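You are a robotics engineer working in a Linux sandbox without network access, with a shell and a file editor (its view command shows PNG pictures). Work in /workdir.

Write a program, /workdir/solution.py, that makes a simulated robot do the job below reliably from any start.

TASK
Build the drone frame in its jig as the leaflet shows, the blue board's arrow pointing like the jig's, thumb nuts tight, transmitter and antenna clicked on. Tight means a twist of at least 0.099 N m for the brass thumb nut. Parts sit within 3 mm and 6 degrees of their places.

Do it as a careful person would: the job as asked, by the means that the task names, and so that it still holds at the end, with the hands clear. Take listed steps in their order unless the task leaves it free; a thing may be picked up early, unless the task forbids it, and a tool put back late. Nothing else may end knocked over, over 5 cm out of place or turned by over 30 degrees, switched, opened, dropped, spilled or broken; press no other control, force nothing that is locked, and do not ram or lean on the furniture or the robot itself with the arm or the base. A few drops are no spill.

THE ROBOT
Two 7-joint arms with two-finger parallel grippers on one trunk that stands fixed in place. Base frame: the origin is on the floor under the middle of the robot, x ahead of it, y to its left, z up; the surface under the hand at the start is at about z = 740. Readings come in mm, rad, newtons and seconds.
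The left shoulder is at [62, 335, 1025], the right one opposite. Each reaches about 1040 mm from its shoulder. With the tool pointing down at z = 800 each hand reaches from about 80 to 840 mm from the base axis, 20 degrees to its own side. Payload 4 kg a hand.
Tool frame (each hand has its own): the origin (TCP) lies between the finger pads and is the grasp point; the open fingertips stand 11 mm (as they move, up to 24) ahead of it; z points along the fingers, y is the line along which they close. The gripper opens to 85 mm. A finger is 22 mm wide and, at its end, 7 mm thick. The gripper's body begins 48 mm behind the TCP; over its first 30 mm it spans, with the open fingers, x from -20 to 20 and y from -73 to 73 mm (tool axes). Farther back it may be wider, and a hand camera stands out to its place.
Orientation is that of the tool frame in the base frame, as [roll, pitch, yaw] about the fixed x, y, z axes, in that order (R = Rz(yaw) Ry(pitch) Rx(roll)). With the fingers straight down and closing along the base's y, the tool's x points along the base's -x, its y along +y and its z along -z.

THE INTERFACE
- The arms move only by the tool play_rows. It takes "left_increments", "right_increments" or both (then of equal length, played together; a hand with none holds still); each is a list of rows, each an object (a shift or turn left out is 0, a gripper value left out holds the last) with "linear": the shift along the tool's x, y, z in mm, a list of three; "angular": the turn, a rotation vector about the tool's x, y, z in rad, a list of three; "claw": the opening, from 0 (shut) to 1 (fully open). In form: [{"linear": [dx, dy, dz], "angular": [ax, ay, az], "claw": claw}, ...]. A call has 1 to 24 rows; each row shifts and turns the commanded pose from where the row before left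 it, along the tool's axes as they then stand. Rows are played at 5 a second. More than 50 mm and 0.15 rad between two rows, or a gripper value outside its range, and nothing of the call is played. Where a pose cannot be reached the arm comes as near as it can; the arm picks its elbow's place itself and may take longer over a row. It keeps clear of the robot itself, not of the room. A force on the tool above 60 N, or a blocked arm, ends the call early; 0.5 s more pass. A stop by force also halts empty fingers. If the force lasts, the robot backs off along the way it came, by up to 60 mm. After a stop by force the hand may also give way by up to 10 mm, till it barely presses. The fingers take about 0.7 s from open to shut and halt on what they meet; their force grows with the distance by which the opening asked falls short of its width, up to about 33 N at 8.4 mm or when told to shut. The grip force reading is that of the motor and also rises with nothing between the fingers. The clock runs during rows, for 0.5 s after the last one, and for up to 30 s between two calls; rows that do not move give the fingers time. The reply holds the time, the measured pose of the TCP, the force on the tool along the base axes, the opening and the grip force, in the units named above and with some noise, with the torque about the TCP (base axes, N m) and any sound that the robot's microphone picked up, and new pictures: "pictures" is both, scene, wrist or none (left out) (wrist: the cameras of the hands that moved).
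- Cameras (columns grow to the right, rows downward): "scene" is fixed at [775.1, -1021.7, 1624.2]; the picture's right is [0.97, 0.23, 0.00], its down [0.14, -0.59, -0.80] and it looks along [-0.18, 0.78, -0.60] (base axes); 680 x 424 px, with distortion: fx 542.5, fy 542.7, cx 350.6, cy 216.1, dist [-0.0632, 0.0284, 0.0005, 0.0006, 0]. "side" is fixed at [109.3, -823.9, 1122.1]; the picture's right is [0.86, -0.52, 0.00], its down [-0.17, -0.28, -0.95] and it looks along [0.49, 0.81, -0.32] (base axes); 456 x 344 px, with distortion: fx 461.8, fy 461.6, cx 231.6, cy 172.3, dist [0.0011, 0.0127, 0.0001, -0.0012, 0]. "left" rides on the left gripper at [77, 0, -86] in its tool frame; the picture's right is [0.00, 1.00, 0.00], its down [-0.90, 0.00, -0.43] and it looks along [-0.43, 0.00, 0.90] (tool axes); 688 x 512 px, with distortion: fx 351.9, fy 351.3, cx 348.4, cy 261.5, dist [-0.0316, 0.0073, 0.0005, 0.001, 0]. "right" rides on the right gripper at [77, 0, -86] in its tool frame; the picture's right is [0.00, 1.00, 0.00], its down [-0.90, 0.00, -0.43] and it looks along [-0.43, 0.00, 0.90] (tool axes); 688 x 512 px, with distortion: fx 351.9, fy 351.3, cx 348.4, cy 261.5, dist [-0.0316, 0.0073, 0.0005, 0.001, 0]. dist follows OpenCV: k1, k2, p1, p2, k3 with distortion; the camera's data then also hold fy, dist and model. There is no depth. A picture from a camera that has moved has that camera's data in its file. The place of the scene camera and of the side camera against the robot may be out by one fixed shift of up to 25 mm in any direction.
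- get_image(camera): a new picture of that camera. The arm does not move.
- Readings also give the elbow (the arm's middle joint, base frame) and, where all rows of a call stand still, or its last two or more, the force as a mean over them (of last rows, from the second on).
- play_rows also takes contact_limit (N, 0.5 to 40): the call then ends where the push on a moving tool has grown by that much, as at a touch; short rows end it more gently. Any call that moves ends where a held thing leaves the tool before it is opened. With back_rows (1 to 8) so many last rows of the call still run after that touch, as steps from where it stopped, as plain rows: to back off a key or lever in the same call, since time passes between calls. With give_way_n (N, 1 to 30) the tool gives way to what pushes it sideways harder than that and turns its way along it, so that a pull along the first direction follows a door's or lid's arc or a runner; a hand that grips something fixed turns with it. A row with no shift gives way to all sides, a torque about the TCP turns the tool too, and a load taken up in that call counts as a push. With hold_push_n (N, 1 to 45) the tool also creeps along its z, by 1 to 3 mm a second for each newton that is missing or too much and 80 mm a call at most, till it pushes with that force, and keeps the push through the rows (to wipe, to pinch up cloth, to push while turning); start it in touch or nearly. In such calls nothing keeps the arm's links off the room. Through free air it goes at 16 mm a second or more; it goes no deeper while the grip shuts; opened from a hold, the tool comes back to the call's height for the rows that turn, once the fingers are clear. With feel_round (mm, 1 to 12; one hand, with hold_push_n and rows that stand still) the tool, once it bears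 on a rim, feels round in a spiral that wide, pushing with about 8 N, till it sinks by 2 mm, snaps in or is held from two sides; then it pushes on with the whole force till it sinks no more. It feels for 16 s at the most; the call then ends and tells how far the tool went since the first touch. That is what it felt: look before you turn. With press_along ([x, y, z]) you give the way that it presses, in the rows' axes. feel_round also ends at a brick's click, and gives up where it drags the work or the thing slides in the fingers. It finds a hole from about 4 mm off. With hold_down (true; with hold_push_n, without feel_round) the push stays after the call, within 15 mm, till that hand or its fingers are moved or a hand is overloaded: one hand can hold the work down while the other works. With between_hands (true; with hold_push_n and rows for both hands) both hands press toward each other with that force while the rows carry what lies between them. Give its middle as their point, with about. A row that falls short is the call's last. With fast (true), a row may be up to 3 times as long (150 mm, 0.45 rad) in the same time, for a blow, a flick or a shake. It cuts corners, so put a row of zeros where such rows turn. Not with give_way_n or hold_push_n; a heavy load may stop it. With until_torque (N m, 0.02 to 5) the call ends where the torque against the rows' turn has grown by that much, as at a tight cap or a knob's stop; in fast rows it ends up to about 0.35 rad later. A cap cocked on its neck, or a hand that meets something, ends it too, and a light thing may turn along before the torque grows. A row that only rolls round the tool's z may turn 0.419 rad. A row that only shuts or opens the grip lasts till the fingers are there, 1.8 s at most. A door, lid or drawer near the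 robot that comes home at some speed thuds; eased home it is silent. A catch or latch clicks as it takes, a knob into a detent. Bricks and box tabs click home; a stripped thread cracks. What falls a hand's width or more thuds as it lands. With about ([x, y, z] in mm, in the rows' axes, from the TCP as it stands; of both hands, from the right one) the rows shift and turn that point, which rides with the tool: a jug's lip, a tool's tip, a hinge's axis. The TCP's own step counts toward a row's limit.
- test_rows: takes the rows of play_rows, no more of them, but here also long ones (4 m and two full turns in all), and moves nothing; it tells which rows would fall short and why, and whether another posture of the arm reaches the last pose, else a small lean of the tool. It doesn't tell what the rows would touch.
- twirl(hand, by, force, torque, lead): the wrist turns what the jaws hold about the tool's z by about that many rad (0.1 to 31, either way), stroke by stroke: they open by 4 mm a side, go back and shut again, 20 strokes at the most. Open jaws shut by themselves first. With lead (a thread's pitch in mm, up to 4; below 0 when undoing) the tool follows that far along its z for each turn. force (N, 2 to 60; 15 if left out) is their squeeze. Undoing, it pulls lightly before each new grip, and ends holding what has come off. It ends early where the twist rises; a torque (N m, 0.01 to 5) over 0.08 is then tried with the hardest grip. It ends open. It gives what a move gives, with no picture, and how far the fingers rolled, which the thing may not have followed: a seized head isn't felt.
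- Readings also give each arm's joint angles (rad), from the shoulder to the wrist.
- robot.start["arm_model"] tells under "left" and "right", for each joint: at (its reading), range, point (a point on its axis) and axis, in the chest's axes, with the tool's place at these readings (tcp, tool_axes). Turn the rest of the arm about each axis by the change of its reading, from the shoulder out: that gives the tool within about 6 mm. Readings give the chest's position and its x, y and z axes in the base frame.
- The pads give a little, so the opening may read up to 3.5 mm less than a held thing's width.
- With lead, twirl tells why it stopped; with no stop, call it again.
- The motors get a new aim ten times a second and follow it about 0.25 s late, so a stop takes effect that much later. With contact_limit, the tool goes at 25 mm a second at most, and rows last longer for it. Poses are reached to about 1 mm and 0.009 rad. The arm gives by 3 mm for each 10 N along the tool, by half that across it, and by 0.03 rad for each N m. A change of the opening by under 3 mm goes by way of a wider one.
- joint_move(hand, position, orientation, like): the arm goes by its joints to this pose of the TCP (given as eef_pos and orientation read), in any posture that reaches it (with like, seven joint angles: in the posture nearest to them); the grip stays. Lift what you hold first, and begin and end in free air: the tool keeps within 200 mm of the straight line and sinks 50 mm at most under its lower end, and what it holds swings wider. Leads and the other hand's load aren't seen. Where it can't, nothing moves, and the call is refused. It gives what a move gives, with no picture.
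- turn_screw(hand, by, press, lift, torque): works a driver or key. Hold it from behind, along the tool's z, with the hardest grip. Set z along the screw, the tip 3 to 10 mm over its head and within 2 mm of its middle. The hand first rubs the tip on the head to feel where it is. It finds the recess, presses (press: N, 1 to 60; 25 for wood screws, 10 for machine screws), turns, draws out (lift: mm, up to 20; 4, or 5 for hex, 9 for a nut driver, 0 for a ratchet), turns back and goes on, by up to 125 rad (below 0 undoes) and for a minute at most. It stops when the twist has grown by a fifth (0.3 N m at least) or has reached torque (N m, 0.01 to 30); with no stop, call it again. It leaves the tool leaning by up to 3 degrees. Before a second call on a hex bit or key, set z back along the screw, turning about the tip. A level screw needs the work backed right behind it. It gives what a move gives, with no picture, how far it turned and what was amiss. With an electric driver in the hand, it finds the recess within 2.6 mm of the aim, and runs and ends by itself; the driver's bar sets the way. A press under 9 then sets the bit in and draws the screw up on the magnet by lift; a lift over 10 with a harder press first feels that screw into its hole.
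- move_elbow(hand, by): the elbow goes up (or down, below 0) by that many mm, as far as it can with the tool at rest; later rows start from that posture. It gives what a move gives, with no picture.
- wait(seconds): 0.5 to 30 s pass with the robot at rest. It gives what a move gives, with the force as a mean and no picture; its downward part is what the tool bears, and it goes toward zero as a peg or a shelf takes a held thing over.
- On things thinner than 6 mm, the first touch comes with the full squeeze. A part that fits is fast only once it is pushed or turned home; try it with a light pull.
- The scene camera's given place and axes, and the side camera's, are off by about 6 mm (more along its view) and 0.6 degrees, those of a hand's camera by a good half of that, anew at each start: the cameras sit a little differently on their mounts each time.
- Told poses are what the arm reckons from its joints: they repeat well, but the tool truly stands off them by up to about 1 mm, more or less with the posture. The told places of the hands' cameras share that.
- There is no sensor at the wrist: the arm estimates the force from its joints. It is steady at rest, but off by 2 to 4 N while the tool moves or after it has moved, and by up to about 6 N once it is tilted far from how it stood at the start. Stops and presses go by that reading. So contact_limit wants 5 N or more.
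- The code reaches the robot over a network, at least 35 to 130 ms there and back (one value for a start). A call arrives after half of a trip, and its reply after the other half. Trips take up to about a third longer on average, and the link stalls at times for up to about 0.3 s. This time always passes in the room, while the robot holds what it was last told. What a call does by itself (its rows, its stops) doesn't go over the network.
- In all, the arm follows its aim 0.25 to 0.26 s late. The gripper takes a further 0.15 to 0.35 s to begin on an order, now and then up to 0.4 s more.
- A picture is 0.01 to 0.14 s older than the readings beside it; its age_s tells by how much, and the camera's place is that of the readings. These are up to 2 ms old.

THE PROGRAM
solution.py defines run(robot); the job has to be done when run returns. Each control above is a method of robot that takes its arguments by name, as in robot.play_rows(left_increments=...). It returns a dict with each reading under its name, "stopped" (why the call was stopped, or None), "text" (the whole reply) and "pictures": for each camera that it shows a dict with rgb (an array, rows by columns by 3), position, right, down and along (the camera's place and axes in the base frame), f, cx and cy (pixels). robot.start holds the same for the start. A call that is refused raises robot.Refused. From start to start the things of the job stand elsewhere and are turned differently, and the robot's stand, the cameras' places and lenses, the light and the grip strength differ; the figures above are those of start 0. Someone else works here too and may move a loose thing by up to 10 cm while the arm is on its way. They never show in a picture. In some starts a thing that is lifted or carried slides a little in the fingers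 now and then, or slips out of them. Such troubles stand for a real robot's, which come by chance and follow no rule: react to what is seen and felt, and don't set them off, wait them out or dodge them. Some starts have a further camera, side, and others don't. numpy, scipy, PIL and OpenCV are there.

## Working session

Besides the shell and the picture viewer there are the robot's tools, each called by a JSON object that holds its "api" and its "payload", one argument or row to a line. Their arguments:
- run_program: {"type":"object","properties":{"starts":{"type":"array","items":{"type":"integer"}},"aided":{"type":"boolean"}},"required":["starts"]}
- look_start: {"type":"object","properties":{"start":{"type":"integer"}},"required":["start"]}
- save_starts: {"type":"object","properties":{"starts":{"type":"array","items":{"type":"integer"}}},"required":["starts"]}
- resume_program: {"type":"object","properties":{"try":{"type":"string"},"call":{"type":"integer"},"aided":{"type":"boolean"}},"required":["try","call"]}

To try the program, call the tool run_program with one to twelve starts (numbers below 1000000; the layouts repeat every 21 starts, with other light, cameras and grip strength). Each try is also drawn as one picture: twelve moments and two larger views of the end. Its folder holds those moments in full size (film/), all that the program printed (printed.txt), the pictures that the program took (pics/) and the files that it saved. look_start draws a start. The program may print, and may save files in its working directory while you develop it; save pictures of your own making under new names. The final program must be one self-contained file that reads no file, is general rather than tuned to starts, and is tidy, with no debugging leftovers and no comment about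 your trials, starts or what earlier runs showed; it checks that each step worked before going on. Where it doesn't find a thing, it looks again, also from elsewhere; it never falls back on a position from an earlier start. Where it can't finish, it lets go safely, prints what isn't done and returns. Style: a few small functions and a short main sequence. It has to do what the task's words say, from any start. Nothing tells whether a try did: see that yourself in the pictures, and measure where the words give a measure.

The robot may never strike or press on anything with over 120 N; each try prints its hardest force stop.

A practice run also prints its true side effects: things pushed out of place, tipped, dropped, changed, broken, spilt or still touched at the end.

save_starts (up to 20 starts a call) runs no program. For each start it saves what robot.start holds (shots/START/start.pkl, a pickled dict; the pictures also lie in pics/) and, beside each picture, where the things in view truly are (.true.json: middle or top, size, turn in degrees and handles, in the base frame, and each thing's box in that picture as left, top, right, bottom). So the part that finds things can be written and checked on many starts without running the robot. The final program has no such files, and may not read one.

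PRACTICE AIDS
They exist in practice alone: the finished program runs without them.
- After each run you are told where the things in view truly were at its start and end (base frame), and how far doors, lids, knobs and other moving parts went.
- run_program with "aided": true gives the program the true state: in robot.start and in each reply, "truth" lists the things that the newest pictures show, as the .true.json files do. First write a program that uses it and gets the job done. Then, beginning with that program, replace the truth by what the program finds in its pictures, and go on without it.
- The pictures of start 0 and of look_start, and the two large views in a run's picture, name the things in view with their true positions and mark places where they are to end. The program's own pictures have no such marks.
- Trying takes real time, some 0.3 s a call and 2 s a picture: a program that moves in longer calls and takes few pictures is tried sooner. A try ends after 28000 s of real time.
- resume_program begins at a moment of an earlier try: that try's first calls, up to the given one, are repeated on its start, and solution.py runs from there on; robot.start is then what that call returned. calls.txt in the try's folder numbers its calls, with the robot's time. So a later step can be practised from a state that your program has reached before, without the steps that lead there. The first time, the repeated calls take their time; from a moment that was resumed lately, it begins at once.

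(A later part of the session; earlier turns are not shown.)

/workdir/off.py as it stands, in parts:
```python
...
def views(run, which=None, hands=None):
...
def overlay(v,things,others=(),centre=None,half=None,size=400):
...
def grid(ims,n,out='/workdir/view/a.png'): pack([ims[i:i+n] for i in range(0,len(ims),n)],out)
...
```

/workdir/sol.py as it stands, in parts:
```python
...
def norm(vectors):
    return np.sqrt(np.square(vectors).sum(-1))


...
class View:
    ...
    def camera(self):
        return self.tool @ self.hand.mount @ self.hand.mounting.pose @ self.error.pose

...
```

```bash
cd /workdir && export OMP_NUM_THREADS=1 && cat > pc <<'E'
#!/usr/bin/env python
# pc RUN x,y,z half n1 n2 ... : crops of pictures about a point (half in mm); env S size, N columns
from off import *
import sys,os
run=sys.argv[1]; c=np.array(eval(sys.argv[2]),float); H=float(sys.argv[3]); ims=[]
for n in sys.argv[4:]:
    v=views(run,[int(n)])[0]; im=overlay(v,[],centre=c,half=H*350/norm(v.camera[:3,3]-c) if H else None,size=int(os.environ.get('S',300))); cv2.putText(im,n,(3,14),0,.5,(0,255,255)); ims.append(im)
grid(ims,int(os.environ.get('N',4)))
E
chmod +x pc; ./pc 039_start170 617,58,800 50 144 145 146 149; V=0 ./lg 039_start170 1560 1594 | cut -c1-120;  V=0 ./lg 039_start170 1950 2330 | grep -E "seated|short|STEP" | cut -c1-100 | tail -12; echo; grep -h "seated" runs/039*/log.txt runs/018*{147,153,162}/log.txt | sed -E 's/ *[0-9.]+ seated ([a-z ]+) \((.*)\) (.*)/\1|\3|\2/' | python -c "
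import sys,numpy as np,collections
D=collections.defaultdict(list)
for l in sys.stdin:
    k,s,o=l.strip().split('|'); o=np.array(o.split(),float); D[k].append((float(s),np.hypot(*o[:2]),o[2],np.hypot(*o[3:5])))
for k,v in D.items():
    v=np.array(v); print(k,len(v),'score',np.sort(v[:,0])[:5],np.median(v[:,0]),'xy',np.sort(v[:,1])[-3:].round(1),'z',np.sort(v[:,2])[[0,1,-2,-1]])"
```

```text
1566.2 short spacer -0.93 (-0.32 0.23 0.93 0.02 0.36 0.05)
1569.4 # picture 141
1569.4 seated spacer (0.21 -0.11 -0.37 -0.17 0.15 -0.00) 0.51
1569.4 fastened False
1569.4 STEP 12 spacer cpu 125
1579.4 # picture 142
1579.4 located <spacer [336.38 -162.99 738.14 y153.4 t0.0,-0.0]> 0.71 [0.71, 0.73]
1582.2 # picture 143
1582.2 located <spacer [335.89 -162.96 738.93 y153.4 t0.0,-0.0]> 0.68 [0.72, 0.75]
1587.8 grasped [0.16, 0.0, 0.63]
1593.4 # picture 144
1593.4 held (-2.33 -0.01 2.88 -0.18 1.19 0.01) [0.45, 0.46]
1593.4 off (3.15 -0.57 -5.36 0.67 1.25 0.03)
1968.2 STEP 13 camera cpu 141
1986.3 short camera 27.02 (-0.63 -1.22 -27.02 0.36 0.05 -0.05)
2006.5 short camera -0.10 (-0.34 0.48 0.10 0.14 0.05 -0.23)
2010.0 seated camera (0.62 0.54 -0.26 0.43 -0.02 0.74) 0.62
2010.0 STEP 14 top plate cpu 144
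2036.9 short top plate 0.09 (-0.13 0.00 -0.09 0.23 -0.03 -0.25)
2040.4 seated top plate (0.07 -0.04 0.05 0.01 -0.00 0.47) 0.76
2040.4 STEP 15 nut cpu 148
2069.2 short nut -0.34 (0.47 -0.19 0.34 -0.21 0.02 -0.20)
2258.2 seated nut (-0.75 -0.17 -0.14 0.38 -0.11 -0.00) 0.70
2258.2 STEP 16 nut cpu 152
2280.7 short nut -0.37 (-0.14 0.28 0.37 0.10 -0.06 0.03)

bottom plate 13 score [0.51 0.61 0.62 0.63 0.66] 0.67 xy [0.6 0.6 0.6] z [-0.68 -0.52 -0.21 -0.2 ]
orange arm 26 score [0.55 0.56 0.58 0.6  0.6 ] 0.685 xy [0.8 0.8 1.4] z [-0.74 -0.74 -0.04 -0.04]
silver arm 28 score [0.19 0.45 0.46 0.46 0.47] 0.54 xy [1.  1.  2.2] z [-1.22 -0.64 -0.05  2.64]
middle plate 12 score [0.58 0.58 0.59 0.6  0.6 ] 0.605 xy [1.  1.3 1.4] z [-0.25 -0.11  0.24  1.86]
transmitter 12 score [0.54 0.58 0.58 0.59 0.66] 0.67 xy [0.3 0.4 0.6] z [-0.35 -0.19  0.08  0.59]
blue board 12 score [0.61 0.61 0.62 0.63 0.63] 0.64 xy [0.7 0.7 0.8] z [-0.66 -0.56  0.34  0.8 ]
spacer 49 score [0.37 0.38 0.43 0.45 0.45] 0.53 xy [0.9 1.  2.1] z [-1.49 -1.15  0.29  0.58]
camera 12 score [0.57 0.58 0.58 0.59 0.61] 0.625 xy [0.8 0.8 1. ] z [-0.81 -0.8  -0.2   1.69]
top plate 14 score [0.03 0.03 0.08 0.71 0.74] 0.76 xy [0.7 0.8 0.9] z [-0.84 -0.08  0.05  0.31]
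red board 11 score [0.69 0.73 0.73 0.75 0.76] 0.77 xy [0.5 0.6 0.6] z [-0.47  0.01  0.26  0.82]
nut 44 score [0.58 0.61 0.62 0.63 0.64] 0.7 xy [0.6 0.8 0.9] z [-0.83 -0.77  0.09  0.18]
antenna 11 score [0.39 0.43 0.44 0.44 0.5 ] 0.52 xy [0.7 0.7 0.8] z [-0.88 -0.75 -0.32 -0.25]
```

View /workdir/view/a.png

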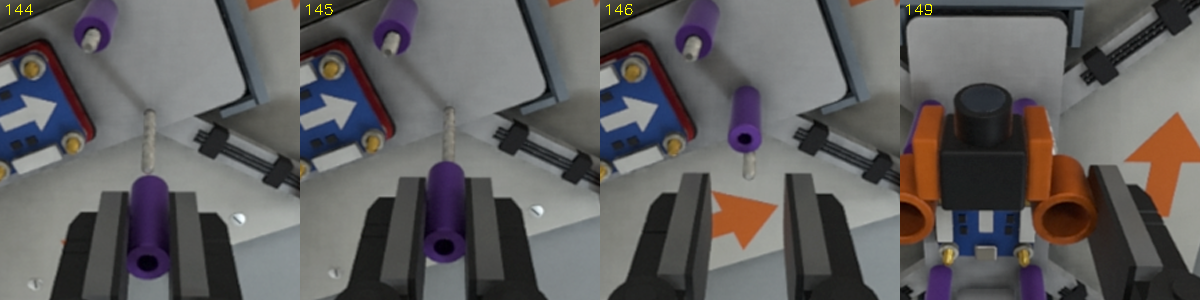

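```bash
cd /workdir && wc -l src/*
```

```text
  243 src/a_geometry.py
   88 src/b_parts.py
  187 src/c_vision.py
  207 src/d_finding.py
  192 src/e_hand.py
  177 src/f_bench.py
  171 src/g_planning.py
  189 src/h_handling.py
  127 src/i_parting.py
   65 src/j_main.py
 1646 total
```

```bash
cd /workdir && cat src/a_geometry.py src/b_parts.py src/c_vision.py
```

```text
"""Builds the drone frame in its jig, step by step as the leaflet shows.

Every part has a small solid model. Parts are found by their colours in the hand cameras' pictures and
located by fitting the model's edges. Poses are 4 x 4 matrices; lengths are in mm, angles in rad.
"""
import re
from collections import Counter, namedtuple
from contextlib import contextmanager, suppress
from functools import cache, cached_property
from itertools import product

import cv2
import numpy as np
from scipy.linalg import block_diag
from scipy.spatial.transform import Rotation

X, Y, Z = np.eye(3)
RANDOM = np.random.default_rng(0)


class Failed(Exception):
    """A step did not work, but may be tried again."""


class Lost(Exception):
    """The job cannot be finished."""


# ---------------------------------------------------------------- poses

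def pose(position=(0, 0, 0), rotvec=(0, 0, 0)):
    out = np.eye(4)
    out[:3, :3] = cv2.Rodrigues(np.array(rotvec, float))[0]
    out[:3, 3] = position
    return out


def turn(rotvec):
    return pose(rotvec=rotvec)


def inverse(frame):
    out = np.eye(4)
    out[:3, :3] = frame[:3, :3].T
    out[:3, 3] = -frame[:3, 3] @ frame[:3, :3]
    return out


def apply(frame, points):
    return np.asarray(points, float) @ frame[:3, :3].T + frame[:3, 3]


def nudged(frame, step):
    """The frame shifted by step[:3] and turned by step[3:] about its own origin."""
    out = turn(step[3:]) @ frame
    out[:3, 3] = frame[:3, 3] + step[:3]
    return out


def difference(goal, frame):
    """The step that nudges frame onto goal."""
    spin = Rotation.from_matrix(goal[:3, :3] @ frame[:3, :3].T).as_rotvec()
    return np.r_[goal[:3, 3] - frame[:3, 3], spin]


def norm(vectors):
    return np.sqrt(np.square(vectors).sum(-1))


def unit(vectors):
    return vectors / (norm(vectors)[..., None] + 1e-9)


def wrapped(angle):
    return (angle + np.pi) % (2 * np.pi) - np.pi


def angle(a, b):
    return np.arccos(np.clip((a * b).sum(-1), -1, 1))


def swing(start, end):
    """The shortest turn from one direction to another."""
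    return unit(np.cross(start, end)) * angle(start, end)


def tilt(frames):
    return angle(frames[..., :3, 2], Z)


# ---------------------------------------------------------------- solid models

def block(paint, x, y, half_x, half_y, low, high, corner=0.0):
    return paint, (x, y, half_x, half_y, corner, low, high)


def rod(paint, x, y, radius, low, high):
    return block(paint, x, y, radius, radius, low, high, radius)


def mirrored(solid, signs=((1, 1), (1, -1))):
    paint, (x, y, *rest) = solid
    return [(paint, (a * x, b * y, *rest)) for a, b in signs]


CORNERS = np.array([(1, 1), (-1, 1), (-1, -1), (1, -1)])


def fourfold(solid):
    return mirrored(solid, CORNERS)


def arrow(paint, y, z, tail, neck, tip, shaft, head):
    side = [(tail, shaft), (neck, shaft), (neck, head)]
    outline = [(x, -w) for x, w in side] + [(tip, 0)] + side[::-1]
    return paint, np.array([(x, y + w, z) for x, w in outline], float)


def spread(length, step, least=0):
    """Evenly spaced fractions of a length."""
    count = max(least, int(length / step + 0.63))
    return (np.arange(count) + 0.5) / max(count, 1)


def outline(solid, step):
    """Points round a solid's ground plan, and their outward normals."""
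    x, y, half_x, half_y, corner = solid[:5]
    hubs = (x, y) + CORNERS * (half_x - corner, half_y - corner)
    points, normals = [], []
    for k in range(4):
        arc = (k + spread(corner * np.pi / 2, step, 3 * (corner > 1))) * np.pi / 2
        along = spread(norm(hubs[k] - hubs[k - 1]), step)[:, None]
        angles = np.r_[np.full(len(along), k * np.pi / 2), arc]
        normals.append(np.c_[np.cos(angles), np.sin(angles)])
        centres = np.r_[hubs[k - 1] + along * (hubs[k] - hubs[k - 1]), np.tile(hubs[k], (len(arc), 1))]
        points.append(centres + corner * normals[-1])
    return np.vstack(points), np.vstack(normals)


def plan_distance(solids, x, y):
    """Signed distance from the solids' ground plans."""
    dx = np.abs(x - solids[:, 0]) - solids[:, 2] + solids[:, 4]
    dy = np.abs(y - solids[:, 1]) - solids[:, 3] + solids[:, 4]
    return np.hypot(np.maximum(dx, 0), np.maximum(dy, 0)) + np.minimum(np.maximum(dx, dy), 0) - solids[:, 4]


def distance(solids, points):
    """Signed distance of each point from the nearest solid."""
    flat = plan_distance(solids, points[:, :1], points[:, 1:2])
    up = np.maximum(solids[:, 5] - points[:, 2:], points[:, 2:] - solids[:, 6])
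    return (np.hypot(np.maximum(flat, 0), np.maximum(up, 0)) + np.minimum(np.maximum(flat, up), 0)).min(1)


def hidden(solids, points, eye):
    """Tells for each point whether a solid lies between it and the eye."""
    rays = eye - points + 1e-9
    low = np.c_[solids[:, :2] - solids[:, 2:4], solids[:, 5]]
    high = np.c_[solids[:, :2] + solids[:, 2:4], solids[:, 6]]
    enter, leave = 0.0, 1.0
    for k in range(3):
        a, b = ((side[:, k] - points[:, k, None]) / rays[:, k, None] for side in (low, high))
        enter, leave = np.maximum(enter, np.minimum(a, b)), np.minimum(leave, np.maximum(a, b))
    i, j = np.nonzero(enter < leave)
    start, ray = points[i, :2], rays[i, :2]
    nearest = ((solids[j, :2] - start) * ray).sum(1) / (ray * ray).sum(1)
    out = np.zeros(len(points), bool)
    for t in (np.clip(nearest, enter[i, j], leave[i, j]), (enter[i, j] + leave[i, j]) / 2):
        out[i[plan_distance(solids[j], *(start + t[:, None] * ray).T) < 0]] = True
    return out


class Shape:
    """A rigid thing made of upright rounded blocks, with holes and printed arrows. Only a share of its rims may be sharp."""

    def __init__(self, pieces, arrows=(), step=2.0, sharp=1.0):
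        self.pieces, self.arrows, self.sharp = pieces, arrows, sharp
        self.solids = np.array([solid for paint, solid in pieces if paint != "hole"], float)
        rims = [self.rim(paint, solid, top, step) for paint, solid in pieces if paint for top in (1, 0)]
        self.rims = np.vstack([np.zeros((0, 10))] + rims + [self.printed(corners, step) for _, corners in arrows])
        self.flanks = np.array([(*(s[:2] + signs * (s[2:4] - s[4])), s[5] + f * (s[6] - s[5]), s[4], *signs)
                                for s in (np.array(solid) for paint, solid in pieces if paint not in (None, "hole"))
                                for signs in CORNERS for f in spread(s[6] - s[5], step, 1)] * 2)
        self.skin = np.vstack([np.c_[ring, np.full(len(ring), z)] for s in self.solids
                               for ring in [outline(s, 5)[0]]
                               for z in np.linspace(s[5], s[6], 2 + int((s[6] - s[5]) / 5))])
        self.middle = (self.skin.min(0) + self.skin.max(0)) / 2
        self.radius = norm(self.skin - self.middle).max()
        self.flip = pose(2 * self.middle * Z, X * np.pi)

    @cached_property
    def patches(self):
        """Some points on each paint, and some on the upper edges."""
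        found = {"edge": [self.rims[self.rims[:, 8] > 0, :3] + 0.15 * self.rims[self.rims[:, 8] > 0, 6:9]]}
        holes = np.array([solid for paint, solid in self.pieces if paint == "hole"]).reshape(-1, 7)
        for paint, solid in self.pieces:
            ring, normals = outline(solid, 2)
            plan = solid[:2] + RANDOM.uniform(-1, 1, (int(solid[2] * solid[3]), 2)) * solid[2:4]
            plan = plan[plan_distance(np.array([solid]), *plan.T) < -0.5]
            points = np.vstack([np.c_[plan, np.full(len(plan), solid[6] + 0.15)]]
                               + [np.c_[ring + 0.1 * normals, np.full(len(ring), z)]
                                  for z in np.arange(solid[5] + 1.5, solid[6] - 1, 3)])
            points = points[(distance(self.solids, points) > 0) & (distance(self.solids, points + 4 * Z) > 0)
                            & (plan_distance(holes, points[:, :1], points[:, 1:2]) > 0.5).all(1)]
            for ink, corners in self.arrows:
                inked = np.array([cv2.pointPolygonTest(np.float32(corners[:, :2]), p[:2], False) > 0 for p in points])
                found.setdefault(ink, []).append(points[inked > 0])
                points = points[inked == 0]
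            if paint not in (None, "hole"):
                found.setdefault(paint, []).append(points)
        if len(holes) and self.radius < 25:
            found["hole"] = [holes[:, [0, 1, 6]] + (*corner * 0.4, 0.15) for corner in CORNERS]
        return {paint: RANDOM.permutation(np.vstack(points))[:70 if paint == "edge" else 35]
                for paint, points in found.items()}

    def rim(self, paint, solid, top, step):
        """Rows of point, tangent, way out of the material and weight along an upper or lower edge."""
        ring, normals = outline(solid, step)
        ones, up = np.ones(len(ring)), 2 * top - 1
        points = np.c_[ring, solid[5 + top] * ones]
        out = np.c_[-normals if paint == "hole" else normals, up * ones]
        weight = (2 if paint == "hole" else 1) * (1 if solid[5 + top] else 0.3)
        rows = np.c_[points, -normals[:, 1], normals[:, 0], 0 * ones, out, weight * ones]
        if paint == "hole":
            return rows
        rows[distance(self.solids, points + out * 0.1) < 0, 8] *= -1
        return rows[distance(self.solids, points + out * (0.1, 0.1, -0.1)) > 0]

    @staticmethod
    def printed(corners, step):
        return np.array([(*(a + f * (b - a)), *unit(b - a), *Z, 1) for a, b in zip(corners, np.roll(corners, 1, 0))
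                         for f in spread(norm(b - a), step * 0.7)])

    def edges(self, eye):
        """The rims, and the upright outlines as they are seen from eye; those not there have no weight."""
        hubs, radius, signs = self.flanks[:, :3], self.flanks[:, 3], self.flanks[:, 4:]
        to_eye = eye[:2] - hubs[:, :2]
        side = np.repeat((1, -1), len(hubs) // 2)
        bearing = np.arctan2(to_eye[:, 1], to_eye[:, 0]) + side * np.arccos(np.minimum(radius / norm(to_eye), 1))
        out = np.c_[np.cos(bearing), np.sin(bearing), 0 * bearing]
        steep = np.minimum(1.4 * norm(to_eye) / norm(eye - hubs), 1)
        weight = (out[:, :2] * signs >= 0).all(1) * (norm(to_eye) > radius + 5) * steep
        flanks = np.c_[hubs + radius[:, None] * out, np.tile(Z, (len(hubs), 1)), out, weight]
        return np.vstack([self.rims, flanks])


# ---------------------------------------------------------------- the kit

TABLE = 740.0
BED = 24.0
STUD = np.array([42.0, 21.0])
PIN = 15.25
ENDS = ((1, 1), (-1, 1))


def motor_arm(paint):
    return Shape([block("grey", 34, 0, 54, 6.29, 0, 5, 2), rod("hole", 0, 0, 2.1, 0, 5), rod("hole", -15, 0, 1.7, 0, 5),
                  rod("metal", 88.1, 0, 14.9, 0, 5), rod(paint, 88.1, 0, 13.85, 8.2, 20.7),
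                  rod("orange", 88.1, 0, 11.8, 20.7, 20.8), rod("metal", 88.1, 0, 2.5, 20.8, 34),
                  block("black", 47, 0, 27, 2.95, 5, 5.9),
                  block("black", 28.05, 0, 4.1, 6.43, 0, 5.9), block("black", 58.1, 0, 4.1, 6.43, 0, 5.9)])


SHAPES = {
    "jig": Shape([block("white", 0, 0, 124.77, 112.28, 0, 9.2, 10.5), block("grey", 0, 0, 68, 17.82, 9.2, 23.8),
                  *mirrored(block("grey", 76.2, 0, 9.1, 33.2, 9.2, 23.8), ENDS),
                  *mirrored(block("grey", 83.2, 0, 2.77, 33.9, 9.2, 28.2), ENDS),
                  *mirrored(block("grey", 86.05, 0, 0.15, 34.13, 9.2, 29.9), ENDS),
                  *fourfold(block("grey", 76.2, 31.7, 9.1, 2.2, 9.2, 28.2)),
                  *fourfold(block("grey", 76.55, 33.98, 9.45, 0.15, 9.2, 29.9)),
                  *fourfold(rod("grey", 98.57, 88.41, 10.8, 9.2, 26.8))],
                 [arrow("orange", -85, 9.2, -29.9, 3.1, 29.8, 7.1, 20.2),
                  arrow("orange", 0, 9.2, 91.1, 107.6, 120.8, 3.5, 10.2)], step=3),
    "finger pads": Shape([*mirrored(block("black", -0.8, 46.75, 9.8, 4.15, -24, 10.65)),
                          *mirrored(block(None, 0, 58, 7.5, 8, -30, 5)), *mirrored(block(None, 0, 56, 14, 15, -60, -22))],
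                         step=1),
    "leaflet": Shape([block(None, 0, 150, 211, 150, -9, 0), block(None, 0, 150, 175, 150, -120, 0),
                      block("red", -164, 137, 9, 7, 0, 0.1), block("brass", -133, 84, 7, 7, 0, 0.1),
                      block("teal", 21, 61, 8, 5, 0, 0.1), block("teal", 143, 46, 8, 5, 0, 0.1)]),
    "bottom plate": Shape([block("black", 0, 0, 80.1, 29, 0, 3, 6), *fourfold(rod("metal", *STUD, 2, 3, 49.6)),
                           *fourfold(rod("metal", 32.36, 9.51, 1.35, 3, 6.8))]),
    "orange arm": motor_arm("orange metal"),
    "silver arm": motor_arm("metal"),
    "middle plate": Shape([block("grey", 0, 0, 79.1, 28.1, 0, 2, 5.4), *fourfold(rod("hole", *STUD, 2.1, 0, 2)),
                           *fourfold(rod("brass", PIN, PIN, 1.95, 2, 21.2)),
                           *mirrored(rod("faint", -66, 10, 1.44, 2, 8.1))]),
    "transmitter": Shape([block("metal", 0, 0, 13.1, 14.1, 0, 10, 2.45), rod("brass", -5, 0, 2.5, 10, 15.5),
                          *mirrored(rod("hole", 0, 10, 1.7, 0, 10))], step=1.5),
    "red board": Shape([block("red", 0, 0, 20.6, 20.6, 0, 6.5, 4.35), *fourfold(rod("hole", PIN, PIN, 2.05, 0, 6.5))]),
    "blue board": Shape([block("blue", 0, 0, 19.46, 19.46, 3.1, 5, 3), block("metal", -16, 0, 3.54, 4.27, 5, 7),
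                         *fourfold(rod("white", PIN, PIN, 3.8, 0, 7.5)), *fourfold(rod("hole", PIN, PIN, 2.2, 0, 7.5)),
                         *mirrored(block("white", 0, 16.5, 9, 3, 3.1, 7.7))],
                        [arrow("white", 0, 5.1, -6.24, 5.87, 16.08, 2.77, 7.74)]),
    "spacer": Shape([rod("purple", 0, 0, 5.45, 0, 30), rod("hole", 0, 0, 2.17, 0, 30)], step=1.2),
    "camera": Shape([*mirrored(rod("orange", 0, 21, 8.4, 0, 18)), *mirrored(rod("hole", 0, 21, 5.93, 0, 18)),
                     *mirrored(block("orange", 15, 13.55, 8.86, 2.83, 0, 18)), block("black", 13, 0, 8.9, 10.75, 0.5, 19),
                     block(None, 27.5, 0, 5, 6.5, 3.5, 16.5)], step=1.5),
    "top plate": Shape([block("grey", 0, 0, 52.1, 28.1, 0, 2, 5.4), block("teal", 0, 0, 25.85, 17.93, 2, 3.7, 0.5),
                        *fourfold(rod("hole", *STUD, 2.1, 0, 2))]),
    "nut": Shape([rod("brass", 0, 0, 7.75, 3.3, 10.5), rod("brass", 0, 0, 5.7, 0, 3.3), rod("hole", 0, 0, 2.2, 0, 10.5)],
                 step=1.2),
    "antenna": Shape([rod("brass", 0, 0, 5.9, 0, 12.8), rod("black", 0, 0, 1.86, 12.8, 44),
                      rod("red", 0, 0, 7.9, 44, 56.3)], step=1.5, sharp=0.7),
}
# How many ways round a part fits its seat.
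WAYS = {"bottom plate": 2, "top plate": 2, "red board": 4, "spacer": 16, "nut": 16, "antenna": 16}
ARMS = ("orange arm", "silver arm")
CLICKING = ("transmitter", "antenna")
FASTENED = (*CLICKING, "nut")


def ways_round(kind, seat):
    return [seat @ turn(Z * yaw) for yaw in np.linspace(0, 2 * np.pi, WAYS.get(kind, 1), endpoint=False)]


def fingertip(gap):
    """How far the fingertips stand ahead of the TCP."""
    return np.sqrt(57.5 ** 2 - (gap / 2 - 5.7) ** 2) - 32.9


@cache
def gripper(gap, whole=True):
    """The hand in the tool frame, or just as much of it as its own camera sees."""
    tip, inner = fingertip(gap), gap / 2
    pieces = [piece for half_x, near, far, low, high in (
        (11, inner, inner + 7.3, tip - 37.5, tip), (7.5, inner + 7, inner + 13, tip - 22, tip - 6.5),
        (8, inner + 7, inner + 17, tip - 38, tip - 22),
        (14, inner + 1, inner + 23, tip - 44, tip - 37), (15, inner + 3, inner + 32, tip - 56, tip - 44),
        (20, inner + 4, min(inner + 42, 73), -60, tip - 52), (20, 0, 60, -100, -48))
        for piece in mirrored(block(None, 0, (near + far) / 2, half_x, (far - near) / 2, low, high))]
    body = [rod(None, 0, 0, 45, -260, -100), block(None, 68, 0, 31, 22, -165, -82), block(None, -43, 0, 12, 20, -120, -82)]
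    return Shape(pieces + body * whole)


# ---------------------------------------------------------------- measuring

class Guess:
    """A pose, with what was known of it before the newest pictures."""

    def __init__(self, place, shift, spin):
        self.expect(shift, spin, place)

    def expect(self, shift, spin, place=None, axes=np.eye(3)):
        """Takes the pose as known to within that shift along, and that spin about, the given axes."""
        self.pose = self.expected = self.pose if place is None else place
        self.doubt = np.kron(np.eye(2), axes) * np.r_[np.ones(3) * shift, np.ones(3) * spin]


class Thing(Guess):
    """A thing of some kind. Once it is built in, its seat is its pose in the jig."""

    def __init__(self, kind, place, shift=10.0, spin=0.2):
        super().__init__(place, shift, spin)
        self.kind, self.shape, self.seat = kind, SHAPES[kind], None

    @property
    def middle(self):
        return apply(self.pose, self.shape.middle)

    @property
    def skin(self):
        return apply(self.pose, self.shape.skin)

    def near(self, things, room=40):
        middle, room = self.middle, room + self.shape.radius
        return [other for other in things if other is not self and norm(other.middle - middle) < other.shape.radius + room]


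def camera_pose(picture):
    axes = np.transpose([picture[name] for name in ("right", "down", "along")])
    return pose(picture["position"], Rotation.from_matrix(axes).as_rotvec())


HUES = {"orange": (18, 11, 0.62), "brass": (45, 11, 0.42), "red": (356, 12, 0.55), "purple": (277, 22, 0.3),
        "blue": (220, 18, 0.48), "teal": (170, 20, 0.3), "wood": (29, 10, 0.25), "orange metal": (18, 11, 0.55)}
PAINTS = [*HUES, "black", "metal", "grey", "white", "hole", "edge", "faint"]


def paint_maps(rgb, lab):
    """Takes colours in which the table is (1, 1, 1)."""
    def over(values, limit, width):
        return np.clip((values - limit) / width + 0.5, 0, 1)

    hue, saturation, value = cv2.split(cv2.cvtColor(rgb, cv2.COLOR_RGB2HSV))
    maps = [over(-np.abs((hue - middle + 180) % 360 - 180), -half, 6) * over(saturation, least, 0.16)
            * over(value, 0.22, 0.1) for middle, half, least in HUES.values()]
    plain, filled = over(-saturation, -0.3, 0.16), cv2.morphologyEx(value, cv2.MORPH_CLOSE, np.ones((13, 13)))
    slope = np.hypot(*(norm(cv2.Sobel(lab, cv2.CV_32F, *order)) for order in ((1, 0), (0, 1))))
    fine, coarse = (cv2.GaussianBlur(lab[..., 0], (0, 0), blur) for blur in (0.7, 2.5))
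    contrast = np.sqrt(cv2.GaussianBlur((fine - coarse) ** 2, (0, 0), 2))
    maps += [over(-value, -0.58, 0.3) * over(-saturation * value, -0.14, 0.1), plain, plain * over(value, 0.55, 0.3),
             plain * over(value, 1.05, 0.5), over(1 - value / (filled + 0.01), 0.15, 0.3),
             cv2.GaussianBlur(over(slope, 20, 24), (0, 0), 1.2), over(contrast, 1.2, 1.6)]
    return np.uint8(100 * np.stack(maps, -1))


class View:
    """A hand camera's picture without its distortion."""

    def __init__(self, hand, picture):
        self.hand, self.fingers = hand, gripper(round(hand.gap), False)
        self.tool = camera_pose(picture) @ inverse(hand.mount)
        self.tool[:3, 3] = hand.tool[:3, 3]
        self.error = Guess(pose(), 0.05, 0.0003)
        self.focal, self.centre = np.array([picture["f"], picture["fy"]]), np.array([picture["cx"], picture["cy"]])
        lens = np.r_[np.c_[np.diag(self.focal), self.centre], [Z]]
        self.size = np.array(picture["rgb"].shape[1::-1])
        grid = cv2.initUndistortRectifyMap(lens, np.array(picture["dist"], float), None, lens, self.size, cv2.CV_32FC1)
        self.rgb = cv2.remap(picture["rgb"], *grid, cv2.INTER_CUBIC)
        self.lab = cv2.GaussianBlur(cv2.cvtColor(self.rgb / np.float32(255), cv2.COLOR_RGB2Lab), (0, 0), 0.6)

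    @cached_property
    def paints(self):
        """How much each pixel looks like each paint, from 0 to 100; the fingers' own pixels tell nothing."""
        maps = paint_maps(cv2.GaussianBlur(self.rgb / np.float32(self.hand.grey), (0, 0), 0.7), self.lab)
        coarse = np.stack(np.meshgrid(*(np.arange(1.5, side, 4) for side in self.size)), -1)
        back = inverse(self.tool)
        covered = hidden(self.fingers.solids, apply(back, self.spot(coarse.reshape(-1, 2), 0)),
                         apply(back, self.camera[:3, 3]))
        covered = cv2.dilate(np.uint8(covered).reshape(coarse.shape[:2]), np.ones((3, 3)))
        covered[[0, -1]] = covered[:, [0, -1]] = 1
        maps[cv2.resize(covered, self.size, interpolation=cv2.INTER_NEAREST) > 0] = 25
        return maps

    def paint_at(self, points, paint):
        pixels = (self.pixels(points) + 0.5).astype(int)
        index = np.ravel_multi_index((pixels[..., 1], pixels[..., 0]), self.size[::-1], "clip")
        return self.paints.take(index * len(PAINTS) + PAINTS.index(paint)) / 100

    @property
    def camera(self):
        return self.tool @ self.hand.mount @ self.hand.mounting.pose @ self.error.pose

    def pixels(self, points):
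        camera = self.camera
        local = camera[:3, :3].T @ (points.reshape(-1, 3).T - camera[:3, 3:])
        pixels = local[:2] / np.maximum(local[2], 1) * self.focal[:, None] + self.centre[:, None]
        return pixels.T.reshape(*points.shape[:-1], 2)

    def spot(self, pixels, height):
        """Where the rays through these pixels reach that height."""
        eye, pixels = self.camera[:3, 3], np.atleast_2d(pixels)
        rays = apply(self.camera, np.c_[(pixels - self.centre) / self.focal, np.ones(len(pixels))]) - eye
        return eye + rays * (height - eye[2]) / np.minimum(rays[:, 2:], -1e-3)

    def sees(self, points, things=()):
        eye = self.camera[:3, 3]
        seen, rays = (np.abs(self.pixels(points) - self.size / 2) < self.size / 2 - 8).all(1), unit(points - eye)
        for place, shape in [(self.tool, self.fingers)] + [(thing.pose, thing.shape) for thing in things]:
            middle = apply(place, shape.middle) - eye
            near = seen & ((rays @ middle) ** 2 > middle @ middle - shape.radius ** 2)
            if near.any():
                back = inverse(place)
                seen[near] = ~hidden(shape.solids, apply(back, points[near]), apply(back, eye))
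        return seen

    def edges(self, thing, others, reach):
        """The thing's visible edge points and, across each, the offset and clearness of the nearest edge seen."""
        rows = thing.shape.edges(apply(inverse(thing.pose), self.camera[:3, 3]))
        rows = rows[rows[:, 9] > 0]
        rows = rows[self.sees(apply(thing.pose, rows[:, :3] + 0.15 * rows[:, 6:9]), [thing, *others])]
        points = apply(thing.pose, rows[:, :3])
        pixels = self.pixels(points)
        along = unit(self.pixels(apply(thing.pose, rows[:, :3] + 0.1 * rows[:, 3:6])) - pixels)
        across = along[:, ::-1] * (1, -1)
        steps = np.arange(-reach - 1.5, reach + 1.6, 0.5)
        lines = pixels[:, None] + steps[:, None] * across[:, None]
        profile = sum(sample(self.lab, lines + k * along[:, None]) for k in (-1, 0, 1)) / 3
        slope = norm(profile[:, 2:] - profile[:, :-2])
        before, here, after, steps = slope[:, :-2], slope[:, 1:-1], slope[:, 2:], steps[2:-2]
        merit = (here >= before) * (here > after) * np.sqrt(here) * np.exp(-1.4 * (steps / reach) ** 2)
        best = np.arange(len(rows)), merit.argmax(1)
        bend = np.minimum(before[best] - 2 * here[best] + after[best], -1e-6)
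        offset = steps[best[1]] + np.clip((before[best] - after[best]) / bend, -1, 1) / 4
        return points, across, rows[:, 9], offset, (merit[best] > 0) * np.clip(here[best] / 4 - 0.2, 0, 1)

    def levers(self, points, across):
        """How the points move across their edges in the picture when they move in the room."""
        camera = self.camera
        local = apply(inverse(camera), points)
        flat = across * self.focal / local[:, 2:]
        return np.c_[flat, -(flat * local[:, :2]).sum(1) / local[:, 2]] @ camera[:3, :3].T


def sample(image, pixels):
    if not pixels.size:
        return np.zeros(pixels.shape[:2] + image.shape[2:])
    return cv2.remap(image, pixels.astype(np.float32, order="C"), None, cv2.INTER_CUBIC, borderMode=cv2.BORDER_REPLICATE)


def fit(body, views, others=(), reaches=(8, 5, 3, 2, 2)):
    """Moves a body of things as one, and the cameras as far as they are in doubt, until its edges lie on those seen."""
    guesses = [body[0], *(view.error for view in views), *dict.fromkeys(view.hand.mounting for view in views)]
    slots = dict(zip(guesses, np.arange(6 * len(guesses)).reshape(-1, 6)))
    neighbours = {thing: thing.near(others) for thing in body}
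    trust = block_diag(*(np.linalg.inv(guess.doubt @ guess.doubt.T) for guess in guesses))
    for reach in reaches:
        normal, pull = trust.copy(), trust @ np.concatenate([difference(g.expected, g.pose) for g in guesses])
        for view, thing in product(views, body):
            points, across, weight, offset, clearness = view.edges(thing, neighbours[thing], reach)
            levers, camera = view.levers(points, across), view.camera
            by_camera = -np.c_[levers @ camera[:3, :3], np.cross(points - camera[:3, 3], levers) @ camera[:3, :3]]
            rows = np.c_[levers, np.cross(points - body[0].pose[:3, 3], levers), by_camera, by_camera]
            weight = weight * clearness / (1 + (4 * offset / reach) ** 2)
            index = np.r_[slots[body[0]], slots[view.error], slots[view.hand.mounting]]
            normal[np.ix_(index, index)] += rows.T @ (rows * weight[:, None])
            pull[index] += rows.T @ (weight * offset)
        step, back = np.linalg.solve(normal, pull), inverse(body[0].pose)
        for guess in guesses:
            guess.pose = nudged(guess.pose, step[slots[guess]])
        for thing in body[1:]:
            thing.pose = body[0].pose @ back @ thing.pose


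def agreement(thing, views, others=()):
    """The share of the thing's visible edges that the pictures bear out."""
    found = [view.edges(thing, thing.near(others), 4)[2:] for view in views]
    weight, offset, clearness = np.hstack(found)
    return (weight * np.minimum(2 * clearness, 1) * np.exp(-offset ** 2 / 1.5)).sum() / (thing.shape.sharp * weight.sum() + 5)
```

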